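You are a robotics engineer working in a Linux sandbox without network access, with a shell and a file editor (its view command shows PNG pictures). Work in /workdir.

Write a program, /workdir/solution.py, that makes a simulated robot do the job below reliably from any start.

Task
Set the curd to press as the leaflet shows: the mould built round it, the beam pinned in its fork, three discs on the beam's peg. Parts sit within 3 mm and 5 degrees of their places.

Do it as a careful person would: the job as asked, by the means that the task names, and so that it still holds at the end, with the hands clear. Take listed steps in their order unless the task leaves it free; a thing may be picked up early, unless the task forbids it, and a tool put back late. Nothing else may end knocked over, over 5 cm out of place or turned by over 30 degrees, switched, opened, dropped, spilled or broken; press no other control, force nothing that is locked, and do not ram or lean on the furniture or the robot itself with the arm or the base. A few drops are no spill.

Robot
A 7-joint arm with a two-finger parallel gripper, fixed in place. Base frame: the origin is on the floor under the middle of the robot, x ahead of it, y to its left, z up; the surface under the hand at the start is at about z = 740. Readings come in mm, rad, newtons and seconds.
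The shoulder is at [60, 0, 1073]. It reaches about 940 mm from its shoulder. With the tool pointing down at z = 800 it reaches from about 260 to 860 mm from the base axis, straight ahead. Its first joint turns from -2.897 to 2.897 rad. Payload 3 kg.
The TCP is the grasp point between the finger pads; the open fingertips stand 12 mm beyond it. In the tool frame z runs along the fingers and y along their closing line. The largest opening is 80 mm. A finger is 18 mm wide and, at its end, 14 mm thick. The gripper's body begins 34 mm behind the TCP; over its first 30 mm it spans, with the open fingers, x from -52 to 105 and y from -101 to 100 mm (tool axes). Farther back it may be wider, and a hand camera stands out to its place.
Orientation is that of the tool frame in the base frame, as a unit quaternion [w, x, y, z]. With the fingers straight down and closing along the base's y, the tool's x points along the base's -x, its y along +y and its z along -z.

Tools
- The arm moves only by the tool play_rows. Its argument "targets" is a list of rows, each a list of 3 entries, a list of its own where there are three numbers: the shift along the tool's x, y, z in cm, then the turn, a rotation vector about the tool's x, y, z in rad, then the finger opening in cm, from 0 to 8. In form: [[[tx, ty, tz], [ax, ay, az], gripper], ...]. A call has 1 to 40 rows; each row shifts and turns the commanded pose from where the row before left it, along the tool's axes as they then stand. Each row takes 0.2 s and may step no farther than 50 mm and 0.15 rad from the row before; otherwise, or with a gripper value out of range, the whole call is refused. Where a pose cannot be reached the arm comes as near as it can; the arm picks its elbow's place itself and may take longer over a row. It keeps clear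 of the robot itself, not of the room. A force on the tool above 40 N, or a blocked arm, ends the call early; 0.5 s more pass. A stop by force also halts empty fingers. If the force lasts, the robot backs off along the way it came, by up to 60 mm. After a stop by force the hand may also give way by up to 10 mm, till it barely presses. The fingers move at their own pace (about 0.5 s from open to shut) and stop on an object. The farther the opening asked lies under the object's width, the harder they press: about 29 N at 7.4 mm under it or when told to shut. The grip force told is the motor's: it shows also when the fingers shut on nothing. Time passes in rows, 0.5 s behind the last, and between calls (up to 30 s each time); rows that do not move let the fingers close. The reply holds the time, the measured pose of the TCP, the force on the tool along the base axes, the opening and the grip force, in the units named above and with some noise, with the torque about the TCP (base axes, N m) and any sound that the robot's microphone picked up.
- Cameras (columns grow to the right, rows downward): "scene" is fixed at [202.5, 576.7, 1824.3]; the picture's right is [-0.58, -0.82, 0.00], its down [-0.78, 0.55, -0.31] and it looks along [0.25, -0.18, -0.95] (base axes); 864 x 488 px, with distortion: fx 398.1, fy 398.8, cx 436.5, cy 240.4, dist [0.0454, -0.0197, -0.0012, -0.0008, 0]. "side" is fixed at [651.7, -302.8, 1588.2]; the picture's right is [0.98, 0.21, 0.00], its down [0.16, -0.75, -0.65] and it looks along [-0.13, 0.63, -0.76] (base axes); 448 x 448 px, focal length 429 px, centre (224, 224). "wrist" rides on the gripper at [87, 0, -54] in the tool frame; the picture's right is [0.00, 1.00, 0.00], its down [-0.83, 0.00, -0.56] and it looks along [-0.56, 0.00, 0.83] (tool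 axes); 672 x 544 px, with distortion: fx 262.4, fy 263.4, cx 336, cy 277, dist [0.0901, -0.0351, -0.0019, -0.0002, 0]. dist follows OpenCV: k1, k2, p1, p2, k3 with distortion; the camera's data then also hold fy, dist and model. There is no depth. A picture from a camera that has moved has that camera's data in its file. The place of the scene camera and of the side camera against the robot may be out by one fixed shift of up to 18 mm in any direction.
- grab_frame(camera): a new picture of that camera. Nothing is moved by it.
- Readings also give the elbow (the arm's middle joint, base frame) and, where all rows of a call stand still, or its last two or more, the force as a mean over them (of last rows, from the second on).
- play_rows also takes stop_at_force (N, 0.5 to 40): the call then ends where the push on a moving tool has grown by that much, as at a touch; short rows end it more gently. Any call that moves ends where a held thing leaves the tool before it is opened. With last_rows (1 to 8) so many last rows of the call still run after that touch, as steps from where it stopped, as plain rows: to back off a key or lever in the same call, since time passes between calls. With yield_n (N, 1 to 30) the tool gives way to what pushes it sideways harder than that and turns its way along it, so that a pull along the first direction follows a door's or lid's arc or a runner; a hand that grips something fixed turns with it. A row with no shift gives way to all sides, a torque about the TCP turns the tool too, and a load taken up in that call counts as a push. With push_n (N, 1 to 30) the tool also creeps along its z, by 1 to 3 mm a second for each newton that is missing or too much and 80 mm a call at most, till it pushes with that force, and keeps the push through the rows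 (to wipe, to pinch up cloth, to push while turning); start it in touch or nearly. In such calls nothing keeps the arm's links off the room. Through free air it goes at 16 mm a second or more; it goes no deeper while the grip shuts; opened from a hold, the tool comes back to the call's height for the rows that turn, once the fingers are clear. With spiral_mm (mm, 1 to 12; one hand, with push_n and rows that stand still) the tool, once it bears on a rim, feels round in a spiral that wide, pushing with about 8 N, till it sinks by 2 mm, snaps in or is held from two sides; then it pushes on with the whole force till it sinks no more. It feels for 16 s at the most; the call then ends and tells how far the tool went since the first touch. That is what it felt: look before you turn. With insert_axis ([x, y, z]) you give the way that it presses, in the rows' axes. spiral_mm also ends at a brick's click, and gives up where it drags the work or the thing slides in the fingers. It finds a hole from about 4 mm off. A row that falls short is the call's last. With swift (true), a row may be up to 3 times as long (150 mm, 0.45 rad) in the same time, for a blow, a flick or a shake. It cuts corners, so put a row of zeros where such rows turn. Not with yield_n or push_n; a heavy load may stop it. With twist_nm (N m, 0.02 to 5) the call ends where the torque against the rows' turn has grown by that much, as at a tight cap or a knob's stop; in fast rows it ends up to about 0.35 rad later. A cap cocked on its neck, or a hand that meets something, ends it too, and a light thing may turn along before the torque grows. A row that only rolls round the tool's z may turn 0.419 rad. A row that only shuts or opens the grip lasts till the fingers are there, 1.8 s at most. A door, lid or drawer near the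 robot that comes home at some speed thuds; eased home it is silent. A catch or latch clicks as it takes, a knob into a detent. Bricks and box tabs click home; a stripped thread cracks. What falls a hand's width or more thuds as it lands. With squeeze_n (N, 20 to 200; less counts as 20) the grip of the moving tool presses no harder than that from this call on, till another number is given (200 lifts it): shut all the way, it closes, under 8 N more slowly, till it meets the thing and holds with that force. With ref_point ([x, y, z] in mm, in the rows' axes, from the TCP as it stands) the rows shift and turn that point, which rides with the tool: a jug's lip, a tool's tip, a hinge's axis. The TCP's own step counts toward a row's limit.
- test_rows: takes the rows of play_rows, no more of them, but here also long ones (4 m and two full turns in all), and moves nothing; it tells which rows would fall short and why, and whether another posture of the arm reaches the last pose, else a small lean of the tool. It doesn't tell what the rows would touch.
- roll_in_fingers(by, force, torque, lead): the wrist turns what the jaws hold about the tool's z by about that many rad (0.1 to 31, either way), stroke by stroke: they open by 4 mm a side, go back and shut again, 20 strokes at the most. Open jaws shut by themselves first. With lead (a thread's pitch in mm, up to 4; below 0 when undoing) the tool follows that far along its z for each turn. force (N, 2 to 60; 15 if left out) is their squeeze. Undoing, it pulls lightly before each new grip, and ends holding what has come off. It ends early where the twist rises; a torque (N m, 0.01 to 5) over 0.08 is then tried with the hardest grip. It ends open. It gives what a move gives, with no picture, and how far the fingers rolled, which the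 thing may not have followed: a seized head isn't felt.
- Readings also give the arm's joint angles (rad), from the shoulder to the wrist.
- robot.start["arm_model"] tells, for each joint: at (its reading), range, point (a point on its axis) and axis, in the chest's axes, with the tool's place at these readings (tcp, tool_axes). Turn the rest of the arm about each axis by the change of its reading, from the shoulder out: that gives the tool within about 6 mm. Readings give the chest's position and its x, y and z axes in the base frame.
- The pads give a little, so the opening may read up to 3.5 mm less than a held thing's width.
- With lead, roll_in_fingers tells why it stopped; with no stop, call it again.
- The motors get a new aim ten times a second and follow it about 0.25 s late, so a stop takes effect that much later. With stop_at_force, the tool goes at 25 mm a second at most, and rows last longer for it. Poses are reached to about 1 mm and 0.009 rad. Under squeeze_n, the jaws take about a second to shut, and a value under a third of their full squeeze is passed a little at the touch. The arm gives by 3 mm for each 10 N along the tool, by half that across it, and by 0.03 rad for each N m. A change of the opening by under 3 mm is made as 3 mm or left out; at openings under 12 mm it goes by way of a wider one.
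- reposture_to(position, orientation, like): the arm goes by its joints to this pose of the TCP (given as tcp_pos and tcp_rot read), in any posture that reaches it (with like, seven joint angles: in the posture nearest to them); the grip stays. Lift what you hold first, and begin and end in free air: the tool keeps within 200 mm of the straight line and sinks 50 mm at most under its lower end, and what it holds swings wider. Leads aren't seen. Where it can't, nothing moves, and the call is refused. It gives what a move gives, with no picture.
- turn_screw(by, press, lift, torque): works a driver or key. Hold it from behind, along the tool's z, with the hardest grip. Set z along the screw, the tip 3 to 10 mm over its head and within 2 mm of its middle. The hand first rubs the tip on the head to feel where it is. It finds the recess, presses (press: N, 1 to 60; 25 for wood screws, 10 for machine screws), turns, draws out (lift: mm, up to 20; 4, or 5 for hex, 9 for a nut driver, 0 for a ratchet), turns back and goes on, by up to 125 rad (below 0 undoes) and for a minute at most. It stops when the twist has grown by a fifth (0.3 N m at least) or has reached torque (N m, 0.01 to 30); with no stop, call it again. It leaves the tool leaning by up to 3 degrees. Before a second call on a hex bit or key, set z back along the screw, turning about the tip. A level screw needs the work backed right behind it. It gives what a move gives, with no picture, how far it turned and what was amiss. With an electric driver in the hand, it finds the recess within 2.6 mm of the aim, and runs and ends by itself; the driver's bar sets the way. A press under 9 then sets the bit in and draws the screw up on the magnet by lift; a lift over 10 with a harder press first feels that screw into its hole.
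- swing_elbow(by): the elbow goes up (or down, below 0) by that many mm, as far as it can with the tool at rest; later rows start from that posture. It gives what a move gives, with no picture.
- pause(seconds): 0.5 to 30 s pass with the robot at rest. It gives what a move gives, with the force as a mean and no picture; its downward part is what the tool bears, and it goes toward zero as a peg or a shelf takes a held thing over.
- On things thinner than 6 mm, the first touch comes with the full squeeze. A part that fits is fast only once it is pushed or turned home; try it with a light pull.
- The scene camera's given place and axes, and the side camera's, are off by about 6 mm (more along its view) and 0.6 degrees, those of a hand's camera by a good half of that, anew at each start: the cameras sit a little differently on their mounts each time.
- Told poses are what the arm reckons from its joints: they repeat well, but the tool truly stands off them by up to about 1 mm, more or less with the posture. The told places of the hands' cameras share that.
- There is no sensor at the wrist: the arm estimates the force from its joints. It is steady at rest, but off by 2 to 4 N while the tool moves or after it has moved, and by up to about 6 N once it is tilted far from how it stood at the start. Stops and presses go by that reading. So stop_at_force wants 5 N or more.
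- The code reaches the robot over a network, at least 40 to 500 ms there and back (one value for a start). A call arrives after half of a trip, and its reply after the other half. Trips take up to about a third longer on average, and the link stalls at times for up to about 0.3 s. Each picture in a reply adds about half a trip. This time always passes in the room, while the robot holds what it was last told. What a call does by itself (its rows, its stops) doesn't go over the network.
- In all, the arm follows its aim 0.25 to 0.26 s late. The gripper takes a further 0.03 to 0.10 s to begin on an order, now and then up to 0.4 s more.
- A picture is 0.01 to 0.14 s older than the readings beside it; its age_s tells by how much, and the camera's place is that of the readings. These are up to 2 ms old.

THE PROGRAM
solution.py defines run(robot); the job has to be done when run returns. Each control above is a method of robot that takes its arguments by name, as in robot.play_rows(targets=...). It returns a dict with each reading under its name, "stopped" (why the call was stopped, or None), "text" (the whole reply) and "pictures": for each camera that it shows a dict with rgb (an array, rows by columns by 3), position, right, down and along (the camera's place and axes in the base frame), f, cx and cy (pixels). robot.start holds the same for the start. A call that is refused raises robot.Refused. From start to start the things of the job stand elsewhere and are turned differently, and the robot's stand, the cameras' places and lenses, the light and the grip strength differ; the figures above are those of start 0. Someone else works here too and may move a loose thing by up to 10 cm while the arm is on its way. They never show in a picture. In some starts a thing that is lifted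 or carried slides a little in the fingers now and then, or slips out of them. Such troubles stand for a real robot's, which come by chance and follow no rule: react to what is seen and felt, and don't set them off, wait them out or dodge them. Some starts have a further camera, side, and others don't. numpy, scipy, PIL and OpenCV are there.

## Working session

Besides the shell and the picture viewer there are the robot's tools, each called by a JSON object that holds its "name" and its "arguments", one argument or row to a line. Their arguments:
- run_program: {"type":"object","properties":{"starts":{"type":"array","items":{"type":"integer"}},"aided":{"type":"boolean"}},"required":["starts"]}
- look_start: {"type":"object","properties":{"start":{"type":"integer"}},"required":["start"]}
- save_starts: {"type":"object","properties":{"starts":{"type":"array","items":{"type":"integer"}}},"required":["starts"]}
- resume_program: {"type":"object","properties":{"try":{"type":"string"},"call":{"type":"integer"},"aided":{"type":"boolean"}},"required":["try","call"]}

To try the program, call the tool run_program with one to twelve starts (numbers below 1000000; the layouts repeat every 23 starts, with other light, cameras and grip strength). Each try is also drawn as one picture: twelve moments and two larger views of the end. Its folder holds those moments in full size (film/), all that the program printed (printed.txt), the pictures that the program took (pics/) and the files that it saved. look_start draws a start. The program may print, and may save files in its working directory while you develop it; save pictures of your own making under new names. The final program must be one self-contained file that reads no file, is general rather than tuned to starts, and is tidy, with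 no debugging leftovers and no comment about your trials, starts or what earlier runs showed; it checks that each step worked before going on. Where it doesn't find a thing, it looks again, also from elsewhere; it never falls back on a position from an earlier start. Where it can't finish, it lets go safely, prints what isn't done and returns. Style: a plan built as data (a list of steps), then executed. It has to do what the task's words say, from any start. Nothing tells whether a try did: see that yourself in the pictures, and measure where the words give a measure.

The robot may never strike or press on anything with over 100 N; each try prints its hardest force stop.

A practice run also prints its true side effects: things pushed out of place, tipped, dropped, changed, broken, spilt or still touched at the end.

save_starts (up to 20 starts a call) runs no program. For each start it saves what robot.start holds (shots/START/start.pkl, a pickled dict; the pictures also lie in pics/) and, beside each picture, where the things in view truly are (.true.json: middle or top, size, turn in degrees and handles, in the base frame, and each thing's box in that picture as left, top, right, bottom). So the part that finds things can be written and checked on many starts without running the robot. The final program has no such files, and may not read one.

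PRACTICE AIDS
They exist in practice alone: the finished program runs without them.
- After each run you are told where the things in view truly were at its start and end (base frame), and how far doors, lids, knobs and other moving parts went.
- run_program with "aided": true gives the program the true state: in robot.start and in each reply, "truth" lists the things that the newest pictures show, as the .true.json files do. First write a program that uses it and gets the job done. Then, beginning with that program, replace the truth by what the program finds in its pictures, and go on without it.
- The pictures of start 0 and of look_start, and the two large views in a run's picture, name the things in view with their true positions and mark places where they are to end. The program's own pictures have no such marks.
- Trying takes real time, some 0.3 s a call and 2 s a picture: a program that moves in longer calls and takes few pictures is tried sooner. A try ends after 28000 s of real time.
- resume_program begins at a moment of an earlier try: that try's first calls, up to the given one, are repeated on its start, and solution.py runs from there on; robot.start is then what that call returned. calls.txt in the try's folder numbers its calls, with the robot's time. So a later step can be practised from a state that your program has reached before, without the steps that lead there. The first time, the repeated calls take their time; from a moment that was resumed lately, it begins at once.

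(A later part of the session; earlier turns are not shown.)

View /workdir/v/sc0.png

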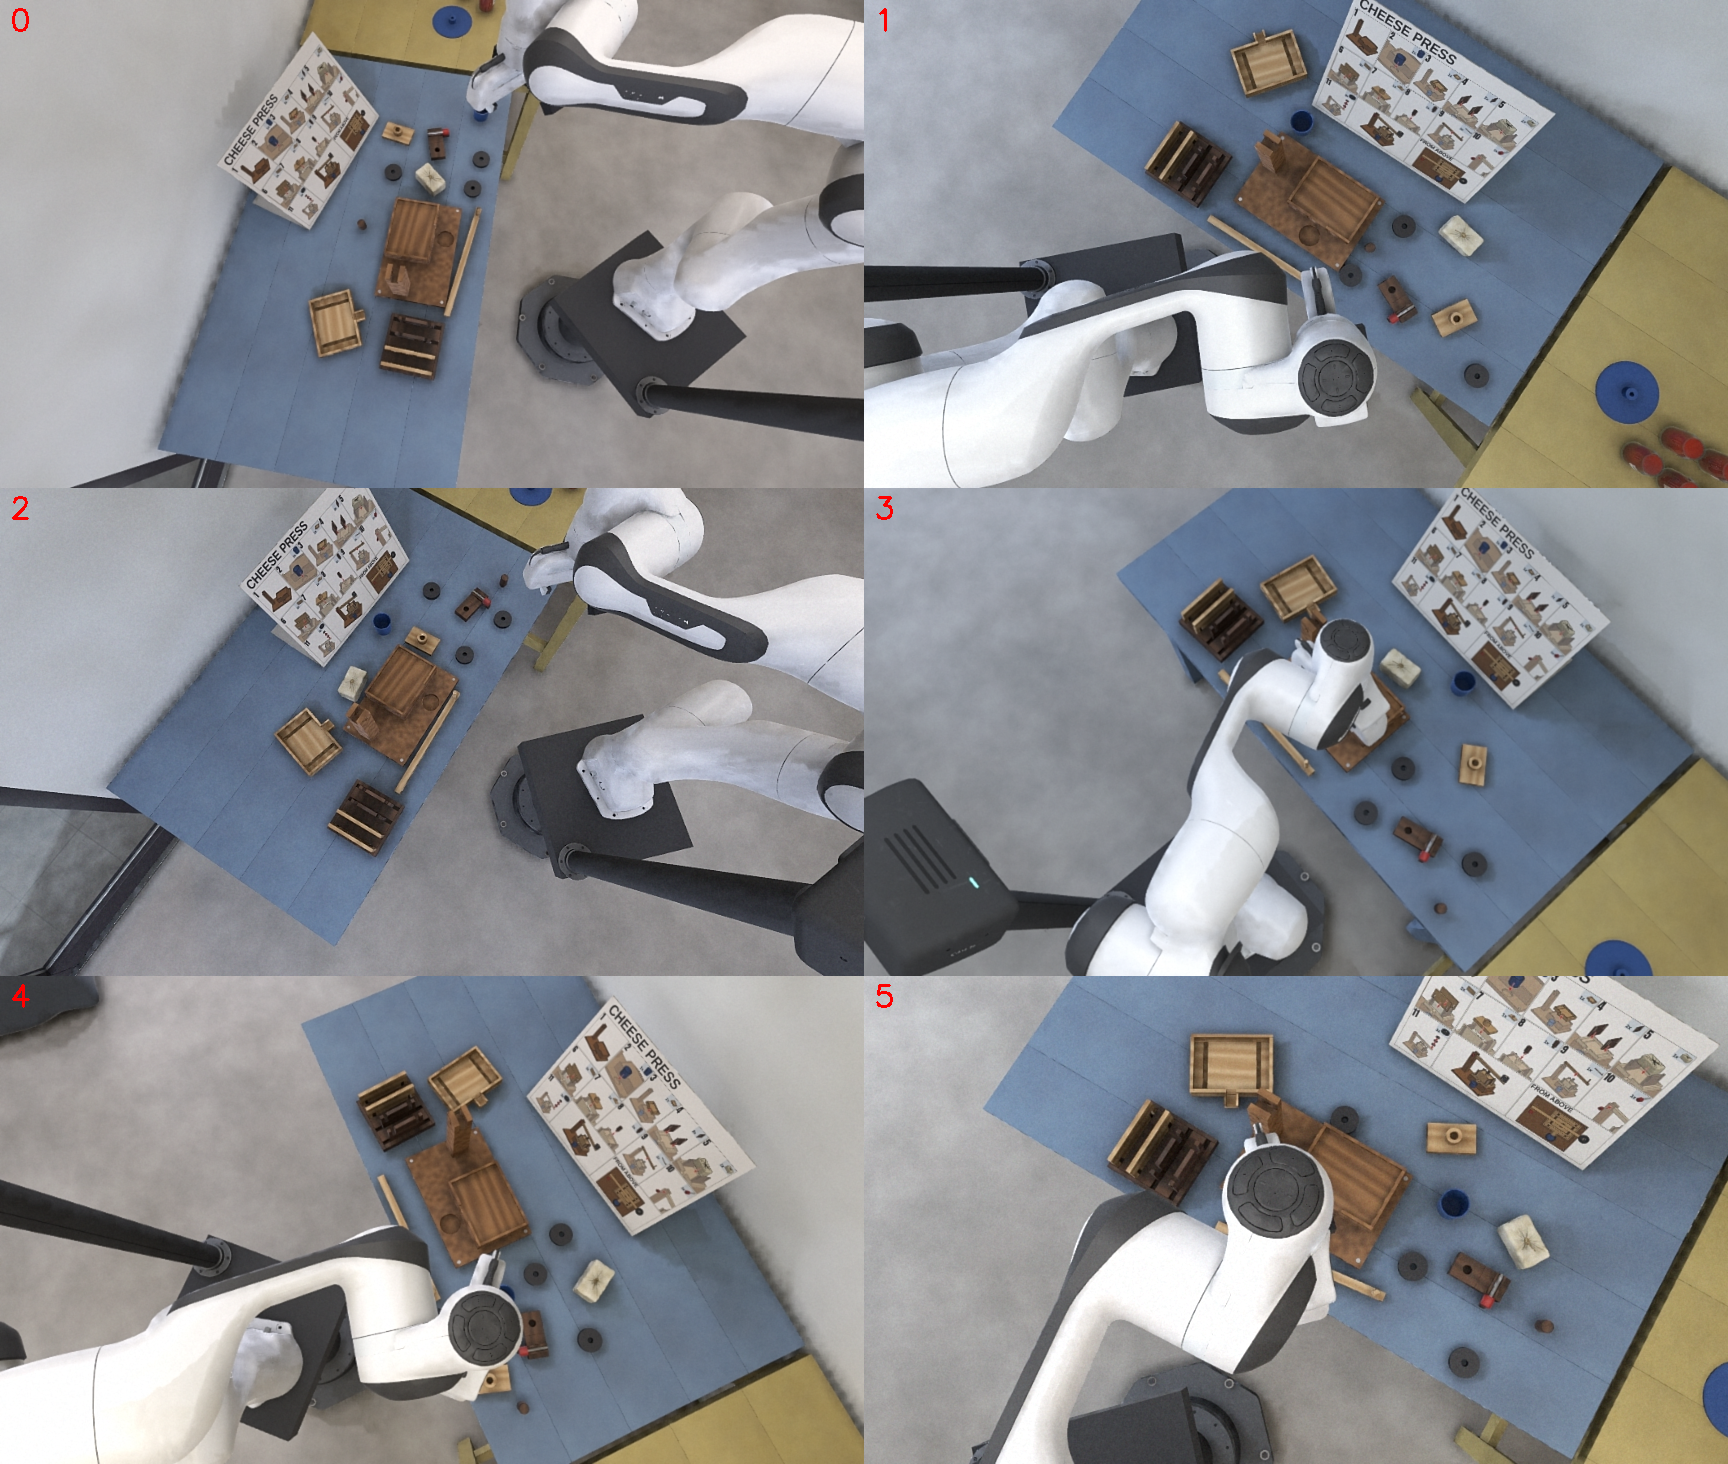

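View /workdir/v/sc1.png

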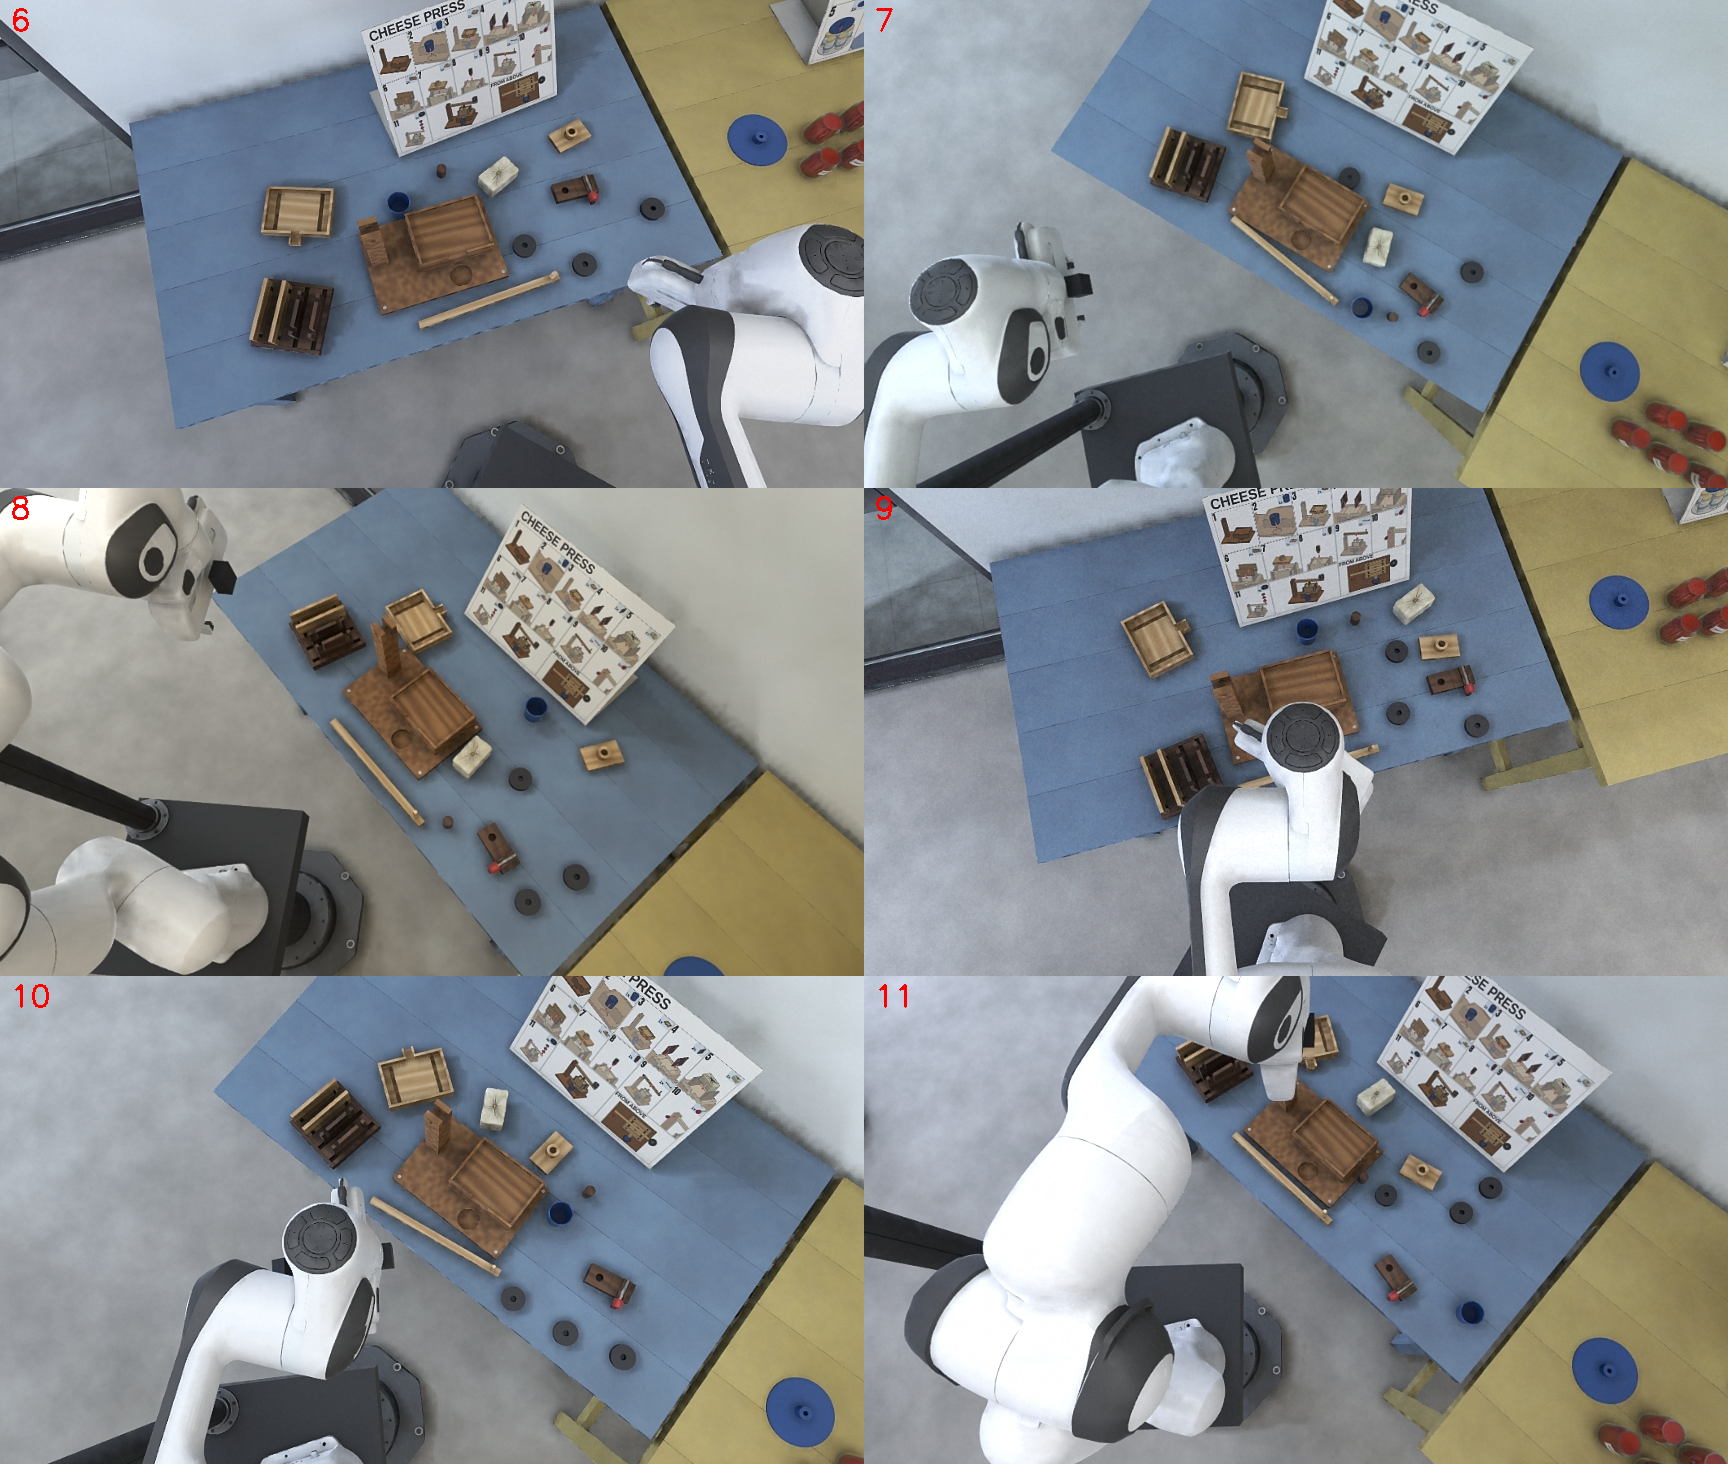

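View /workdir/v/sc2.png

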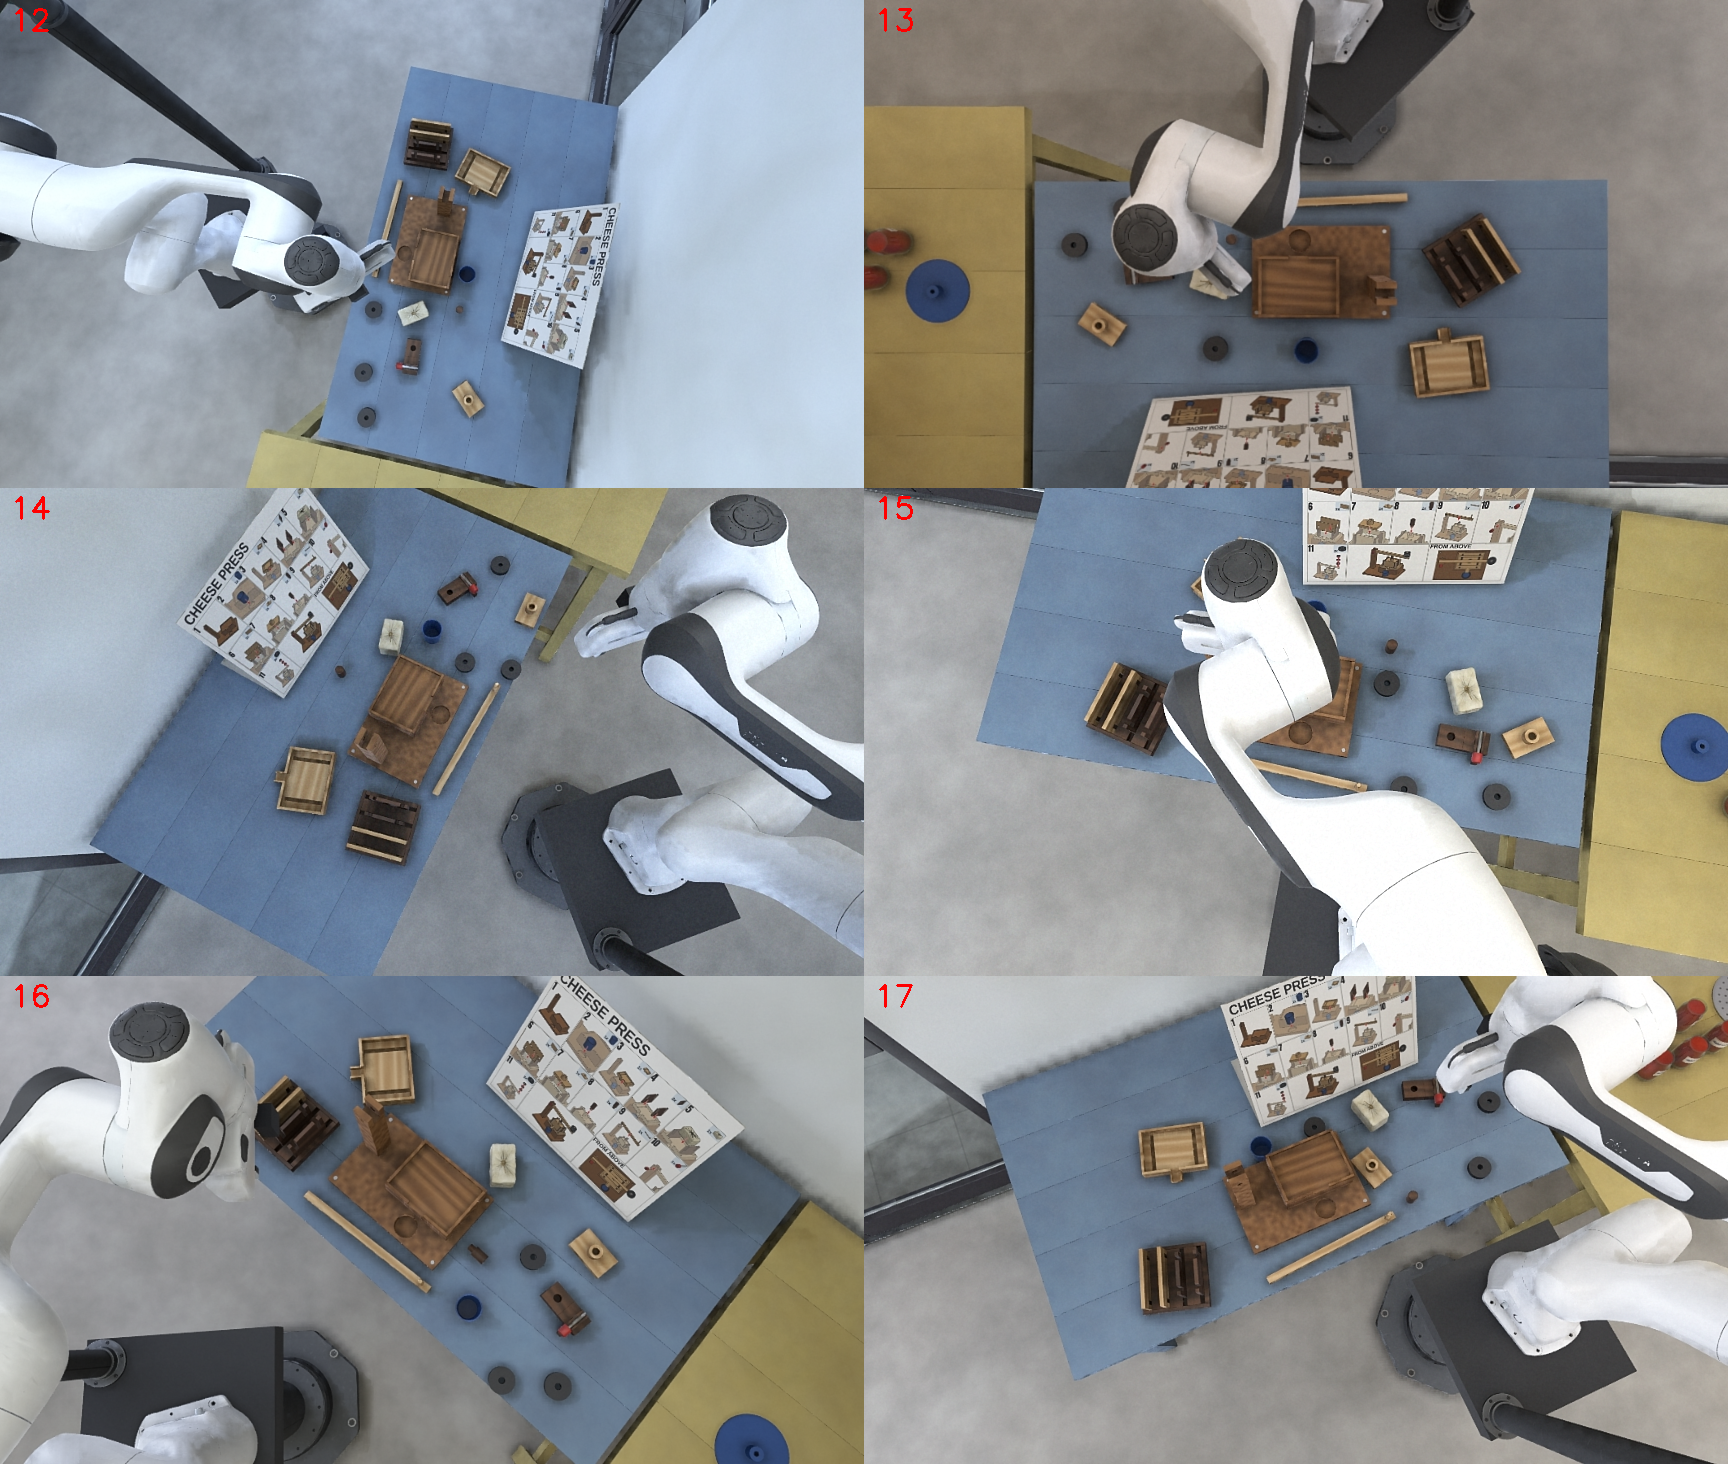

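View /workdir/v/sc3.png

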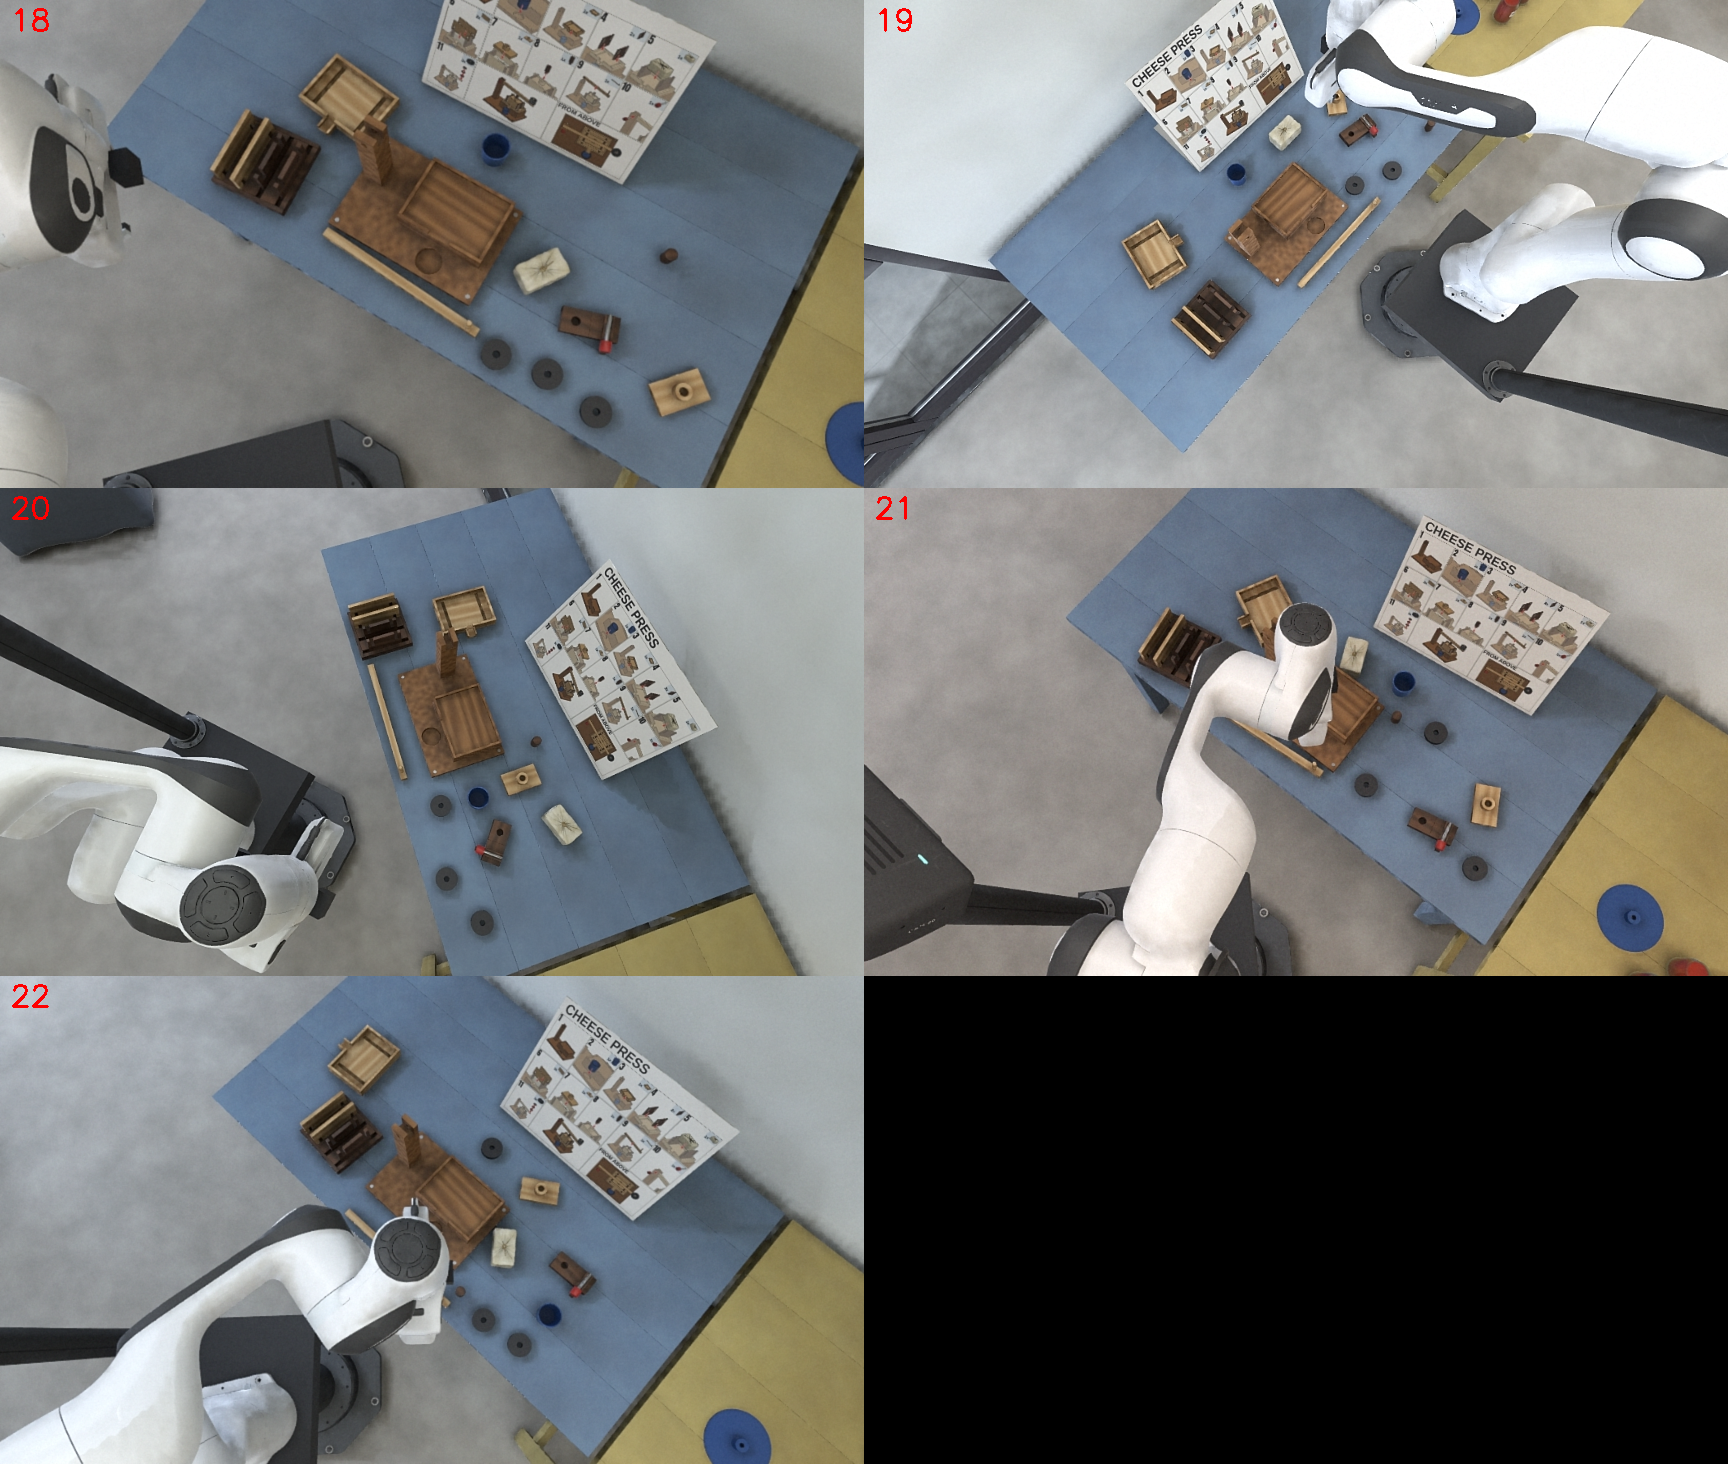

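```bash
cd /workdir; cat > tr.py <<'E'
import json,glob,numpy as np
def truth(s):
    out=[]
    for f in sorted(glob.glob(f'/workdir/shots/{s}/pics/*.true.json')):
        for t in json.load(open(f))['things']:
            if not any(t['name']==o['name'] and t['centre']==o['centre'] for o in out): out.append(t)
    return out
if __name__=='__main__':
    names={}
    for s in range(23):
        T=truth(s)
        for t in T: names.setdefault(t['name'],set()).add((tuple(t['size']),tuple(t['foot_top_z']),t['tilt']))
        print(s,len(T),' '.join('%s(%d,%d,%d)'%(''.join(w[:2] for w in t['name'].split()),*t['centre'][:2],t['yaw']) for t in T if t['name'] in('drain board','press beam','hinge pin','long mould board')), 'rmax %d rmin %d'%(max(np.hypot(*t['centre'][:2]) for t in T),min(np.hypot(*t['centre'][:2]) for t in T)))
    for k,v in names.items(): print(k,v)
E
python3 tr.py; python3 - <<'E'
import pickle,numpy as np,cv2
d=pickle.load(open('/workdir/shots/0/start.pkl','rb'))
p=d['scene']
def ray(u,v):
    K=np.array([[p['f'],0,p['cx']],[0,p['fy'],p['cy']],[0,0,1]])
    x,y=cv2.undistortPoints(np.array([[[u,v]]],float),K,p['dist'])[0,0]
    return p['right']*x+p['down']*y+p['along']
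for uv,z in [((308,229),745),((378,118),745),((217,166),1000),((316,33),1000),((410,250),750),((397,275),900)]:
    r=ray(*uv); print(p['position']+r*(z-p['position'][2])/r[2])
E
```

```text
0 14 drbo(441,723,-19) lomobo(267,614,43) lomobo(241,642,43) prbe(389,357,-52) hipi(757,185,-28) rmax 878 rmin 527
1 14 drbo(449,570,-172) lomobo(212,376,45) lomobo(185,403,45) prbe(367,123,-43) hipi(639,-60,-68) rmax 808 rmin 387
2 15 drbo(298,766,29) lomobo(49,676,47) lomobo(21,702,47) prbe(221,464,-44) hipi(602,218,-55) rmax 821 rmin 513
3 15 drbo(616,476,-9) lomobo(421,560,5) lomobo(417,598,5) prbe(342,283,-90) hipi(427,-163,-71) rmax 778 rmin 376
4 15 drbo(247,779,56) lomobo(92,659,49) lomobo(63,684,49) prbe(246,370,-45) hipi(593,231,-61) rmax 817 rmin 444
5 14 drbo(384,748,-15) lomobo(214,642,44) lomobo(188,669,44) prbe(417,380,-38) hipi(731,247,-45) rmax 909 rmin 564
6 14 drbo(348,818,-64) lomobo(146,726,20) lomobo(133,761,20) prbe(376,353,-43) hipi(715,265,-47) rmax 897 rmin 515
7 14 drbo(380,775,63) lomobo(158,686,58) lomobo(126,706,58) prbe(346,396,-53) hipi(654,211,-54) rmax 863 rmin 525
8 14 drbo(379,726,125) lomobo(135,678,34) lomobo(113,709,34) prbe(312,316,-44) hipi(604,139,-54) rmax 914 rmin 444
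9 15 drbo(481,630,59) lomobo(219,426,54) lomobo(188,449,54) prbe(386,185,-44) hipi(738,-22,-45) rmax 856 rmin 428
10 14 drbo(316,849,-172) lomobo(116,766,36) lomobo(93,797,36) prbe(320,475,-37) hipi(698,307,-35) rmax 905 rmin 571
11 14 drbo(333,773,12) lomobo(88,739,33) lomobo(68,771,33) prbe(263,416,-46) hipi(526,141,-57) rmax 848 rmin 492
12 15 drbo(245,775,30) lomobo(52,701,48) lomobo(23,726,48) prbe(228,430,-46) hipi(618,259,-41) rmax 869 rmin 486
13 15 drbo(355,685,-38) lomobo(156,576,78) lomobo(119,584,78) prbe(293,278,-43) hipi(688,85,-38) rmax 828 rmin 403
14 14 drbo(419,729,154) lomobo(235,588,56) lomobo(203,609,56) prbe(390,318,-49) hipi(786,175,-73) rmax 863 rmin 503
15 15 drbo(688,426,148) lomobo(382,580,-14) lomobo(391,617,-14) prbe(306,238,-93) hipi(419,-125,-92) rmax 809 rmin 312
16 15 drbo(399,743,-89) lomobo(190,646,44) lomobo(163,673,44) prbe(352,371,-42) hipi(749,182,-55) rmax 869 rmin 511
17 14 drbo(647,596,-105) lomobo(381,713,-16) lomobo(392,749,-16) prbe(299,350,-86) hipi(544,-39,-110) rmax 879 rmin 335
18 15 drbo(320,759,-52) lomobo(141,691,50) lomobo(112,715,50) prbe(340,409,-48) hipi(660,236,-27) rmax 869 rmin 530
19 15 drbo(704,504,-15) lomobo(478,557,1) lomobo(478,595,1) prbe(359,168,-91) hipi(514,-142,-102) rmax 865 rmin 390
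20 14 drbo(326,786,43) lomobo(121,657,45) lomobo(94,684,45) prbe(276,420,-46) hipi(648,238,-84) rmax 860 rmin 502
21 14 drbo(263,817,-71) lomobo(38,755,56) lomobo(6,777,56) prbe(225,510,-40) hipi(593,240,-33) rmax 858 rmin 557
22 14 drbo(266,849,-132) lomobo(207,660,40) lomobo(183,689,40) prbe(350,337,-44) hipi(765,262,-43) rmax 889 rmin 485
whey beaker {((52.0, 51.0, 44.0), (740.0, 784.0), 0)}
drain board {((150.0, 133.0, 25.0), (740.0, 765.0), 0)}
short mould board {((90.0, 8.0, 67.0), (746.0, 813.0), 0)}
curd bundle {((85.0, 51.0, 44.0), (740.0, 784.0), 0)}
long mould board {((126.0, 8.0, 60.0), (746.0, 806.0), 0)}
pressing board {((88.0, 54.0, 30.0), (740.0, 770.0), 0)}
pressing peg {((22.0, 22.0, 43.0), (739.0, 784.0), 4), ((22.0, 22.0, 43.0), (736.0, 766.0), 90), ((22.0, 22.0, 43.0), (740.0, 783.0), 0)}
press beam {((320.0, 16.0, 69.0), (740.0, 809.0), 0)}
hinge pin {((19.0, 19.0, 64.0), (752.0, 771.0), 90)}
iron disc {((54.0, 54.0, 12.0), (740.0, 752.0), 0)}
pin rest {((100.0, 66.0, 24.0), (740.0, 764.0), 0)}
board rack {((144.0, 143.0, 20.0), (740.0, 760.0), 0)}Traceback (most recent call last):
  File "<stdin>", line 3, in <module>
KeyError: 'scene'
```

```bash
cd /workdir; python3 - <<'E'
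import pickle,numpy as np,cv2
from tr import truth
d=pickle.load(open('/workdir/shots/0/start.pkl','rb'))
p=d['pictures']['scene']
def ray(u,v):
    K=np.array([[p['f'],0,p['cx']],[0,p['fy'],p['cy']],[0,0,1]])
    x,y=cv2.undistortPoints(np.array([[[u,v]]],float),K,p['dist'])[0,0]
    return p['right']*x+p['down']*y+p['along']
for uv,z in [((308,229),745),((378,118),745),((217,166),1000),((316,33),1000),((410,250),750),((397,275),900)]:
    r=ray(*uv); print(p['position']+r*(z-p['position'][2])/r[2])
for s in range(23):
    for t in truth(s):
        if t['name'] in('pin rest','board rack') or (t['name']=='pressing peg' and t['tilt']): print(s,t)
E
```

```text
[727.00250888 655.86384635 745.        ]
[922.20444676 292.62213407 745.        ]
[ 853.74661023  728.99015441 1000.        ]
[1053.96804126  353.08581264 1000.        ]
[505.5541389  453.64662727 750.        ]
[429.90649946 530.57705339 900.        ]
2 {'name': 'pin rest', 'centre': [583.0, 241.0, 752.0], 'size': [100.0, 66.0, 24.0], 'yaw': -55.0, 'tilt': 0, 'foot_top_z': [740.0, 764.0], 'box': [454, 99, 490, 134]}
3 {'name': 'pin rest', 'centre': [416.0, -135.0, 752.0], 'size': [100.0, 66.0, 24.0], 'yaw': -71.0, 'tilt': 0, 'foot_top_z': [740.0, 764.0], 'box': [528, 328, 580, 375]}
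4 {'name': 'pin rest', 'centre': [577.0, 256.0, 752.0], 'size': [100.0, 66.0, 24.0], 'yaw': -61.0, 'tilt': 0, 'foot_top_z': [740.0, 764.0], 'box': [517, 334, 549, 384]}
9 {'name': 'board rack', 'centre': [234.0, 415.0, 750.0], 'size': [144.0, 143.0, 20.0], 'yaw': 54.0, 'tilt': 0, 'foot_top_z': [740.0, 760.0], 'box': [281, 245, 360, 332]}
11 {'name': 'pressing peg', 'centre': [456.0, 406.0, 762.0], 'size': [22.0, 22.0, 43.0], 'yaw': 166.0, 'tilt': 4, 'foot_top_z': [739.0, 784.0], 'box': [493, 196, 505, 208]}
12 {'name': 'pin rest', 'centre': [594.0, 278.0, 752.0], 'size': [100.0, 66.0, 24.0], 'yaw': -41.0, 'tilt': 0, 'foot_top_z': [740.0, 764.0], 'box': [396, 338, 422, 376]}
13 {'name': 'pin rest', 'centre': [663.0, 102.0, 752.0], 'size': [100.0, 66.0, 24.0], 'yaw': -38.0, 'tilt': 0, 'foot_top_z': [740.0, 764.0], 'box': [259, 264, 311, 285]}
15 {'name': 'board rack', 'centre': [377.0, 562.0, 750.0], 'size': [144.0, 143.0, 20.0], 'yaw': -14.0, 'tilt': 0, 'foot_top_z': [740.0, 760.0], 'box': [222, 174, 305, 269]}
16 {'name': 'pressing peg', 'centre': [574.0, 333.0, 751.0], 'size': [22.0, 22.0, 43.0], 'yaw': -138.0, 'tilt': 90, 'foot_top_z': [736.0, 766.0], 'box': [467, 268, 488, 288]}
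16 {'name': 'board rack', 'centre': [203.0, 632.0, 750.0], 'size': [144.0, 143.0, 20.0], 'yaw': 44.0, 'tilt': 0, 'foot_top_z': [740.0, 760.0], 'box': [255, 103, 340, 197]}
18 {'name': 'board rack', 'centre': [156.0, 679.0, 750.0], 'size': [144.0, 143.0, 20.0], 'yaw': 50.0, 'tilt': 0, 'foot_top_z': [740.0, 760.0], 'box': [211, 114, 321, 217]}
19 {'name': 'pin rest', 'centre': [519.0, -112.0, 752.0], 'size': [100.0, 66.0, 24.0], 'yaw': -102.0, 'tilt': 0, 'foot_top_z': [740.0, 764.0], 'box': [475, 113, 513, 147]}
```

{"name": "look_start", "arguments": {
  "start": 16
}}

```text
t: 0.0
tcp_pos: [237.2, 459.3, 1125.4]
tcp_rot: [0.0, 0.0, 1.0, 0.0]
force: [0.0, 0.0, 0.0]
moment: [0.0, 0.0, 0.0]
grip_width: 80.1
grasp_force: 0.1
joint angles: [1.201, -0.202, 0.002, 2.155, 0.0, 1.189, 1.203]
elbow: [65.8, 15.8, 1399.0]
chest position: [-0.0, 0.0, 1073.1]
chest axes: [[1.0, 0.0, 0.0], [0.0, 1.0, 0.0], [0.0, 0.0, 1.0]]
pictures: runs/003_start16/pics/000_scene.png, runs/003_start16/pics/000_wrist.png, runs/003_start16/pics/000_side.png
```

```bash
cd /workdir; cat > base.py <<'E'
import numpy as np, cv2, pickle, json
from scipy.spatial.transform import Rotation as Rot
def unit(v): v=np.asarray(v,float); return v/np.linalg.norm(v)
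def pose(r):
    w,x,y,z=r['tcp_rot']; return np.array(r['tcp_pos'],float),Rot.from_quat([x,y,z,w]).as_matrix()
def Rz(a): return Rot.from_rotvec([0,0,a]).as_matrix()
DOWN=np.diag([-1.,1,-1])
def down(yaw,pitch=0.): return Rz(yaw)@DOWN@Rot.from_rotvec([0,pitch,0]).as_matrix()
CP=np.array([87,0,-54.]); CR=np.array([[0,1,0],[-.8267,0,-.5627],[-.5627,0,.8267]]).T
class Arm:
    def __init__(s,robot):
        s.robot=robot; s.r=robot.start; s.p,s.R=pose(s.r); s.g=80.; s.n=0
    def rows(s,p,R,step=40,astep=.14):
        rv=Rot.from_matrix(s.R.T@R).as_rotvec(); d=p-s.p
        n=int(max(1,np.ceil(np.linalg.norm(d)/step),np.ceil(np.linalg.norm(rv)/astep)))
        out=[];Rc=s.R
        for i in range(n):
            out.append([(Rc.T@d/n/10).tolist(),(rv/n).tolist(),s.g/10]); Rc=Rc@Rot.from_rotvec(rv/n).as_matrix()
        return out
    def go(s,p,R=None,step=40,**kw):
        p=np.array(p,float); R=s.R if R is None else R
        rows=s.rows(p,R,step)
        while rows:
            s.r=s.robot.play_rows(targets=rows[:40],**kw); rows=rows[40:]
        s.p,s.R=pose(s.r)
        print('go',p.round(1),'err',(s.p-p).round(1),np.round(Rot.from_matrix(R.T@s.R).as_rotvec(),3),s.r['stopped'],s.r['force'],list(s.r['pictures']),s.r['t'])
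        return s.r
    def cam(s,c,target,heading):
        a=unit(np.array(target,float)-c); r=np.array([-np.sin(heading),np.cos(heading),0]); r=unit(r-a*(r@a)); d=np.cross(a,r)
        R=np.array([r,d,a]).T@CR.T; u,_,vt=np.linalg.svd(R); R=u@vt
        s.go(np.array(c)-R@CP,R)
    def snap(s,cam='wrist',tag=''):
        r=s.robot.grab_frame(camera=cam); 
        pickle.dump(r,open('snap%03d%s.pkl'%(s.n,tag),'wb')); s.n+=1
        return r
E
cat base.py > solution.py; cat >> solution.py <<'E'
def run(robot):
    A=Arm(robot)
    a=np.array([727,656,745.]); b=np.array([922,293,745.]); u=unit(b-a); back=np.array([-u[1],u[0],0]); h=np.arctan2(back[1],back[0])
    up=unit(back*150+np.array([0,0,255.])); n=np.cross(u,up)
    if n[2]<0:n=-n
    m=(a+b)/2+up*150
    A.cam(m+n*330,m,h); print(A.r['text']); r=A.snap(); print(r['text'], r.keys())
    for v in (250,170,90):
        for x in (70,205,340):
            t=a+u*x+up*(v-25)
            A.cam(t+n*175+np.array([0,0,20]),t,h); A.snap()
    A.go([529,300,1100],down(0))
E
```

```text
(no output)
```

{"name": "run_program", "arguments": {
  "starts": [0],
  "aided": true
}}

```text
start 0: the program ran to its end; ended at 20 s after 21 calls; force stops 0; side effects: none; picture: runs/004_start0/film.png
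truly, at the start (base frame, mm): whey beaker middle [741.0, 32.0, 762.0], turned 118.0 degrees; drain board middle [441.0, 723.0, 752.0], turned -19.0 degrees; short mould board middle [319.0, 559.0, 779.0], turned 43.0 degrees; short mould board middle [293.0, 587.0, 779.0], turned 43.0 degrees; curd bundle middle [640.0, 294.0, 762.0], turned -175.0 degrees; long mould board middle [267.0, 614.0, 776.0], turned 43.0 degrees; long mould board middle [241.0, 642.0, 776.0], turned 43.0 degrees; pressing board middle [832.0, 282.0, 755.0], turned -144.0 degrees; pressing peg middle [634.0, 533.0, 761.0], turned 151.0 degrees; press beam middle [389.0, 357.0, 774.0], turned -52.0 degrees; hinge pin middle [757.0, 185.0, 762.0], turned -28.0 degrees; iron disc middle [731.0, 367.0, 746.0], turned -48.0 degrees; iron disc middle [614.0, 125.0, 746.0], turned -11.0 degrees; iron disc middle [551.0, 204.0, 746.0], turned 179.0 degrees
truly, at the end (base frame, mm): whey beaker middle [741.0, 32.0, 762.0], turned 118.0 degrees; drain board middle [441.0, 723.0, 752.0], turned -19.0 degrees; short mould board middle [319.0, 559.0, 779.0], turned 43.0 degrees; short mould board middle [293.0, 587.0, 779.0], turned 43.0 degrees; curd bundle middle [640.0, 294.0, 762.0], turned -175.0 degrees; long mould board middle [267.0, 614.0, 776.0], turned 43.0 degrees; long mould board middle [241.0, 642.0, 776.0], turned 43.0 degrees; pressing board middle [832.0, 282.0, 755.0], turned -144.0 degrees; pressing peg middle [634.0, 533.0, 761.0], turned 151.0 degrees; press beam middle [389.0, 357.0, 774.0], turned -52.0 degrees; hinge pin middle [757.0, 185.0, 762.0], turned -28.0 degrees; iron disc middle [731.0, 367.0, 746.0], turned -48.0 degrees; iron disc middle [614.0, 125.0,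 746.0], turned -11.0 degrees; iron disc middle [551.0, 204.0, 746.0], turned 179.0 degrees; pin rest middle [729.0, 198.0, 752.0], turned -28.0 degrees
go [ 730.5  424.  1030. ] err [0.2 0.5 0.2] [ 0.001 -0.001 -0.   ] None [0.8, 1.9, -0.1] [] 2.6
t: 2.6
tcp_pos: [730.7, 424.5, 1030.2]
tcp_rot: [0.213, -0.238, 0.946, 0.053]
force: [0.8, 1.9, -0.1]
moment: [-0.13, -0.01, -0.25]
grip_width: 80.0
grasp_force: 0.0
joint angles: [0.473, 0.609, 0.119, 1.449, -0.161, 0.651, 0.169]
elbow: [276.1, 122.0, 1285.0]
joints allow a turn about the tool's z of: [2.269, -4.189]
chest position: [-0.1, 0.0, 1073.0]
chest axes: [[1.0, 0.0, -0.0001], [0.0, 1.0, -0.0001], [0.0001, 0.0001, 1.0]]
taken dict_keys(['stopped', 'text', 'taken', 'truth', 'pictures'])
go [ 816.   624.4 1026.6] err [ -49.1 -114.6    1.1] [ 0.001 -0.05   0.   ] None [-0.5, 1.8, 0.3] [] 4.6
go [ 879.9  505.4 1026.6] err [-112.2    2.9    1.7] [-0.    -0.054  0.   ] None [-0.5, 1.8, 0.5] [] 5.8
go [ 943.8  386.5 1026.6] err [-173.6  118.9    1.4] [-0.    -0.054  0.   ] None [-1.4, 2.2, 0.6] [] 7.1
go [780.3 605.2 957.7] err [-10.2 -98.6  68.6] [-0.    -0.054  0.   ] None [-0.8, 2.5, 0.9] [] 8.4
go [844.2 486.2 957.7] err [-73.8  18.9  66.8] [ 0.001 -0.052 -0.   ] None [-0.3, 3.1, 1.2] [] 9.7
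go [908.1 367.3 957.7] err [-123.7  121.4   58.7] [ 0.001 -0.052  0.   ] None [-1.5, 1.3, -1.0] [] 11.1
go [744.6 586.  888.7] err [ 33.  -86.4 111.9] [-0.002 -0.046  0.003] None [0.9, 2.2, 1.4] [] 12.3
go [808.4 467.  888.7] err [-19.7  18.9  63.1] [ 0.001 -0.027  0.001] None [0.1, 1.8, -2.6] [] 14.0
go [872.3 348.1 888.7] err [-35.3  53.7  25.9] [-0.002 -0.013  0.002] None [0.0, 1.4, 0.5] [] 16.0
go [ 529.  300. 1100.] err [ 0.2 -0.4 -0.8] [-0.004 -0.002  0.004] None [2.0, 2.2, -1.8] [] 19.5
```

```bash
cd /workdir; ls runs/004_start0 runs/004_start0/pics; cat runs/004_start0/calls.txt | cut -c1-200 | head -5; python3 -c "
import pickle,cv2,numpy as np
ims=[pickle.load(open('runs/004_start0/snap%03d.pkl'%i,'rb'))['pictures']['wrist']['rgb'][:,:,::-1] for i in (0,7,8,9)]
cv2.imwrite('v/a.png',np.vstack([np.hstack(ims[:2]),np.hstack(ims[2:])]))"
```

```text
runs/004_start0:
calls.txt
film
film.png
pics
printed.txt
snap000.pkl
snap001.pkl
snap002.pkl
snap003.pkl
snap004.pkl
snap005.pkl
snap006.pkl
snap007.pkl
snap008.pkl
snap009.pkl
solution.py

runs/004_start0/pics:
000_scene.json
000_scene.png
000_side.json
000_side.png
000_wrist.json
000_wrist.png
002_wrist.json
002_wrist.png
004_wrist.json
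004_wrist.png
007_wrist.json
007_wrist.png
009_wrist.json
009_wrist.png
011_wrist.json
011_wrist.png
013_wrist.json
013_wrist.png
016_wrist.json
016_wrist.png
018_wrist.json
018_wrist.png
020_wrist.json
020_wrist.png
022_wrist.json
022_wrist.png
1 2.6 s play_rows
2 2.8 s grab_frame
3 4.6 s play_rows
4 4.8 s grab_frame
5 5.8 s play_rows
```

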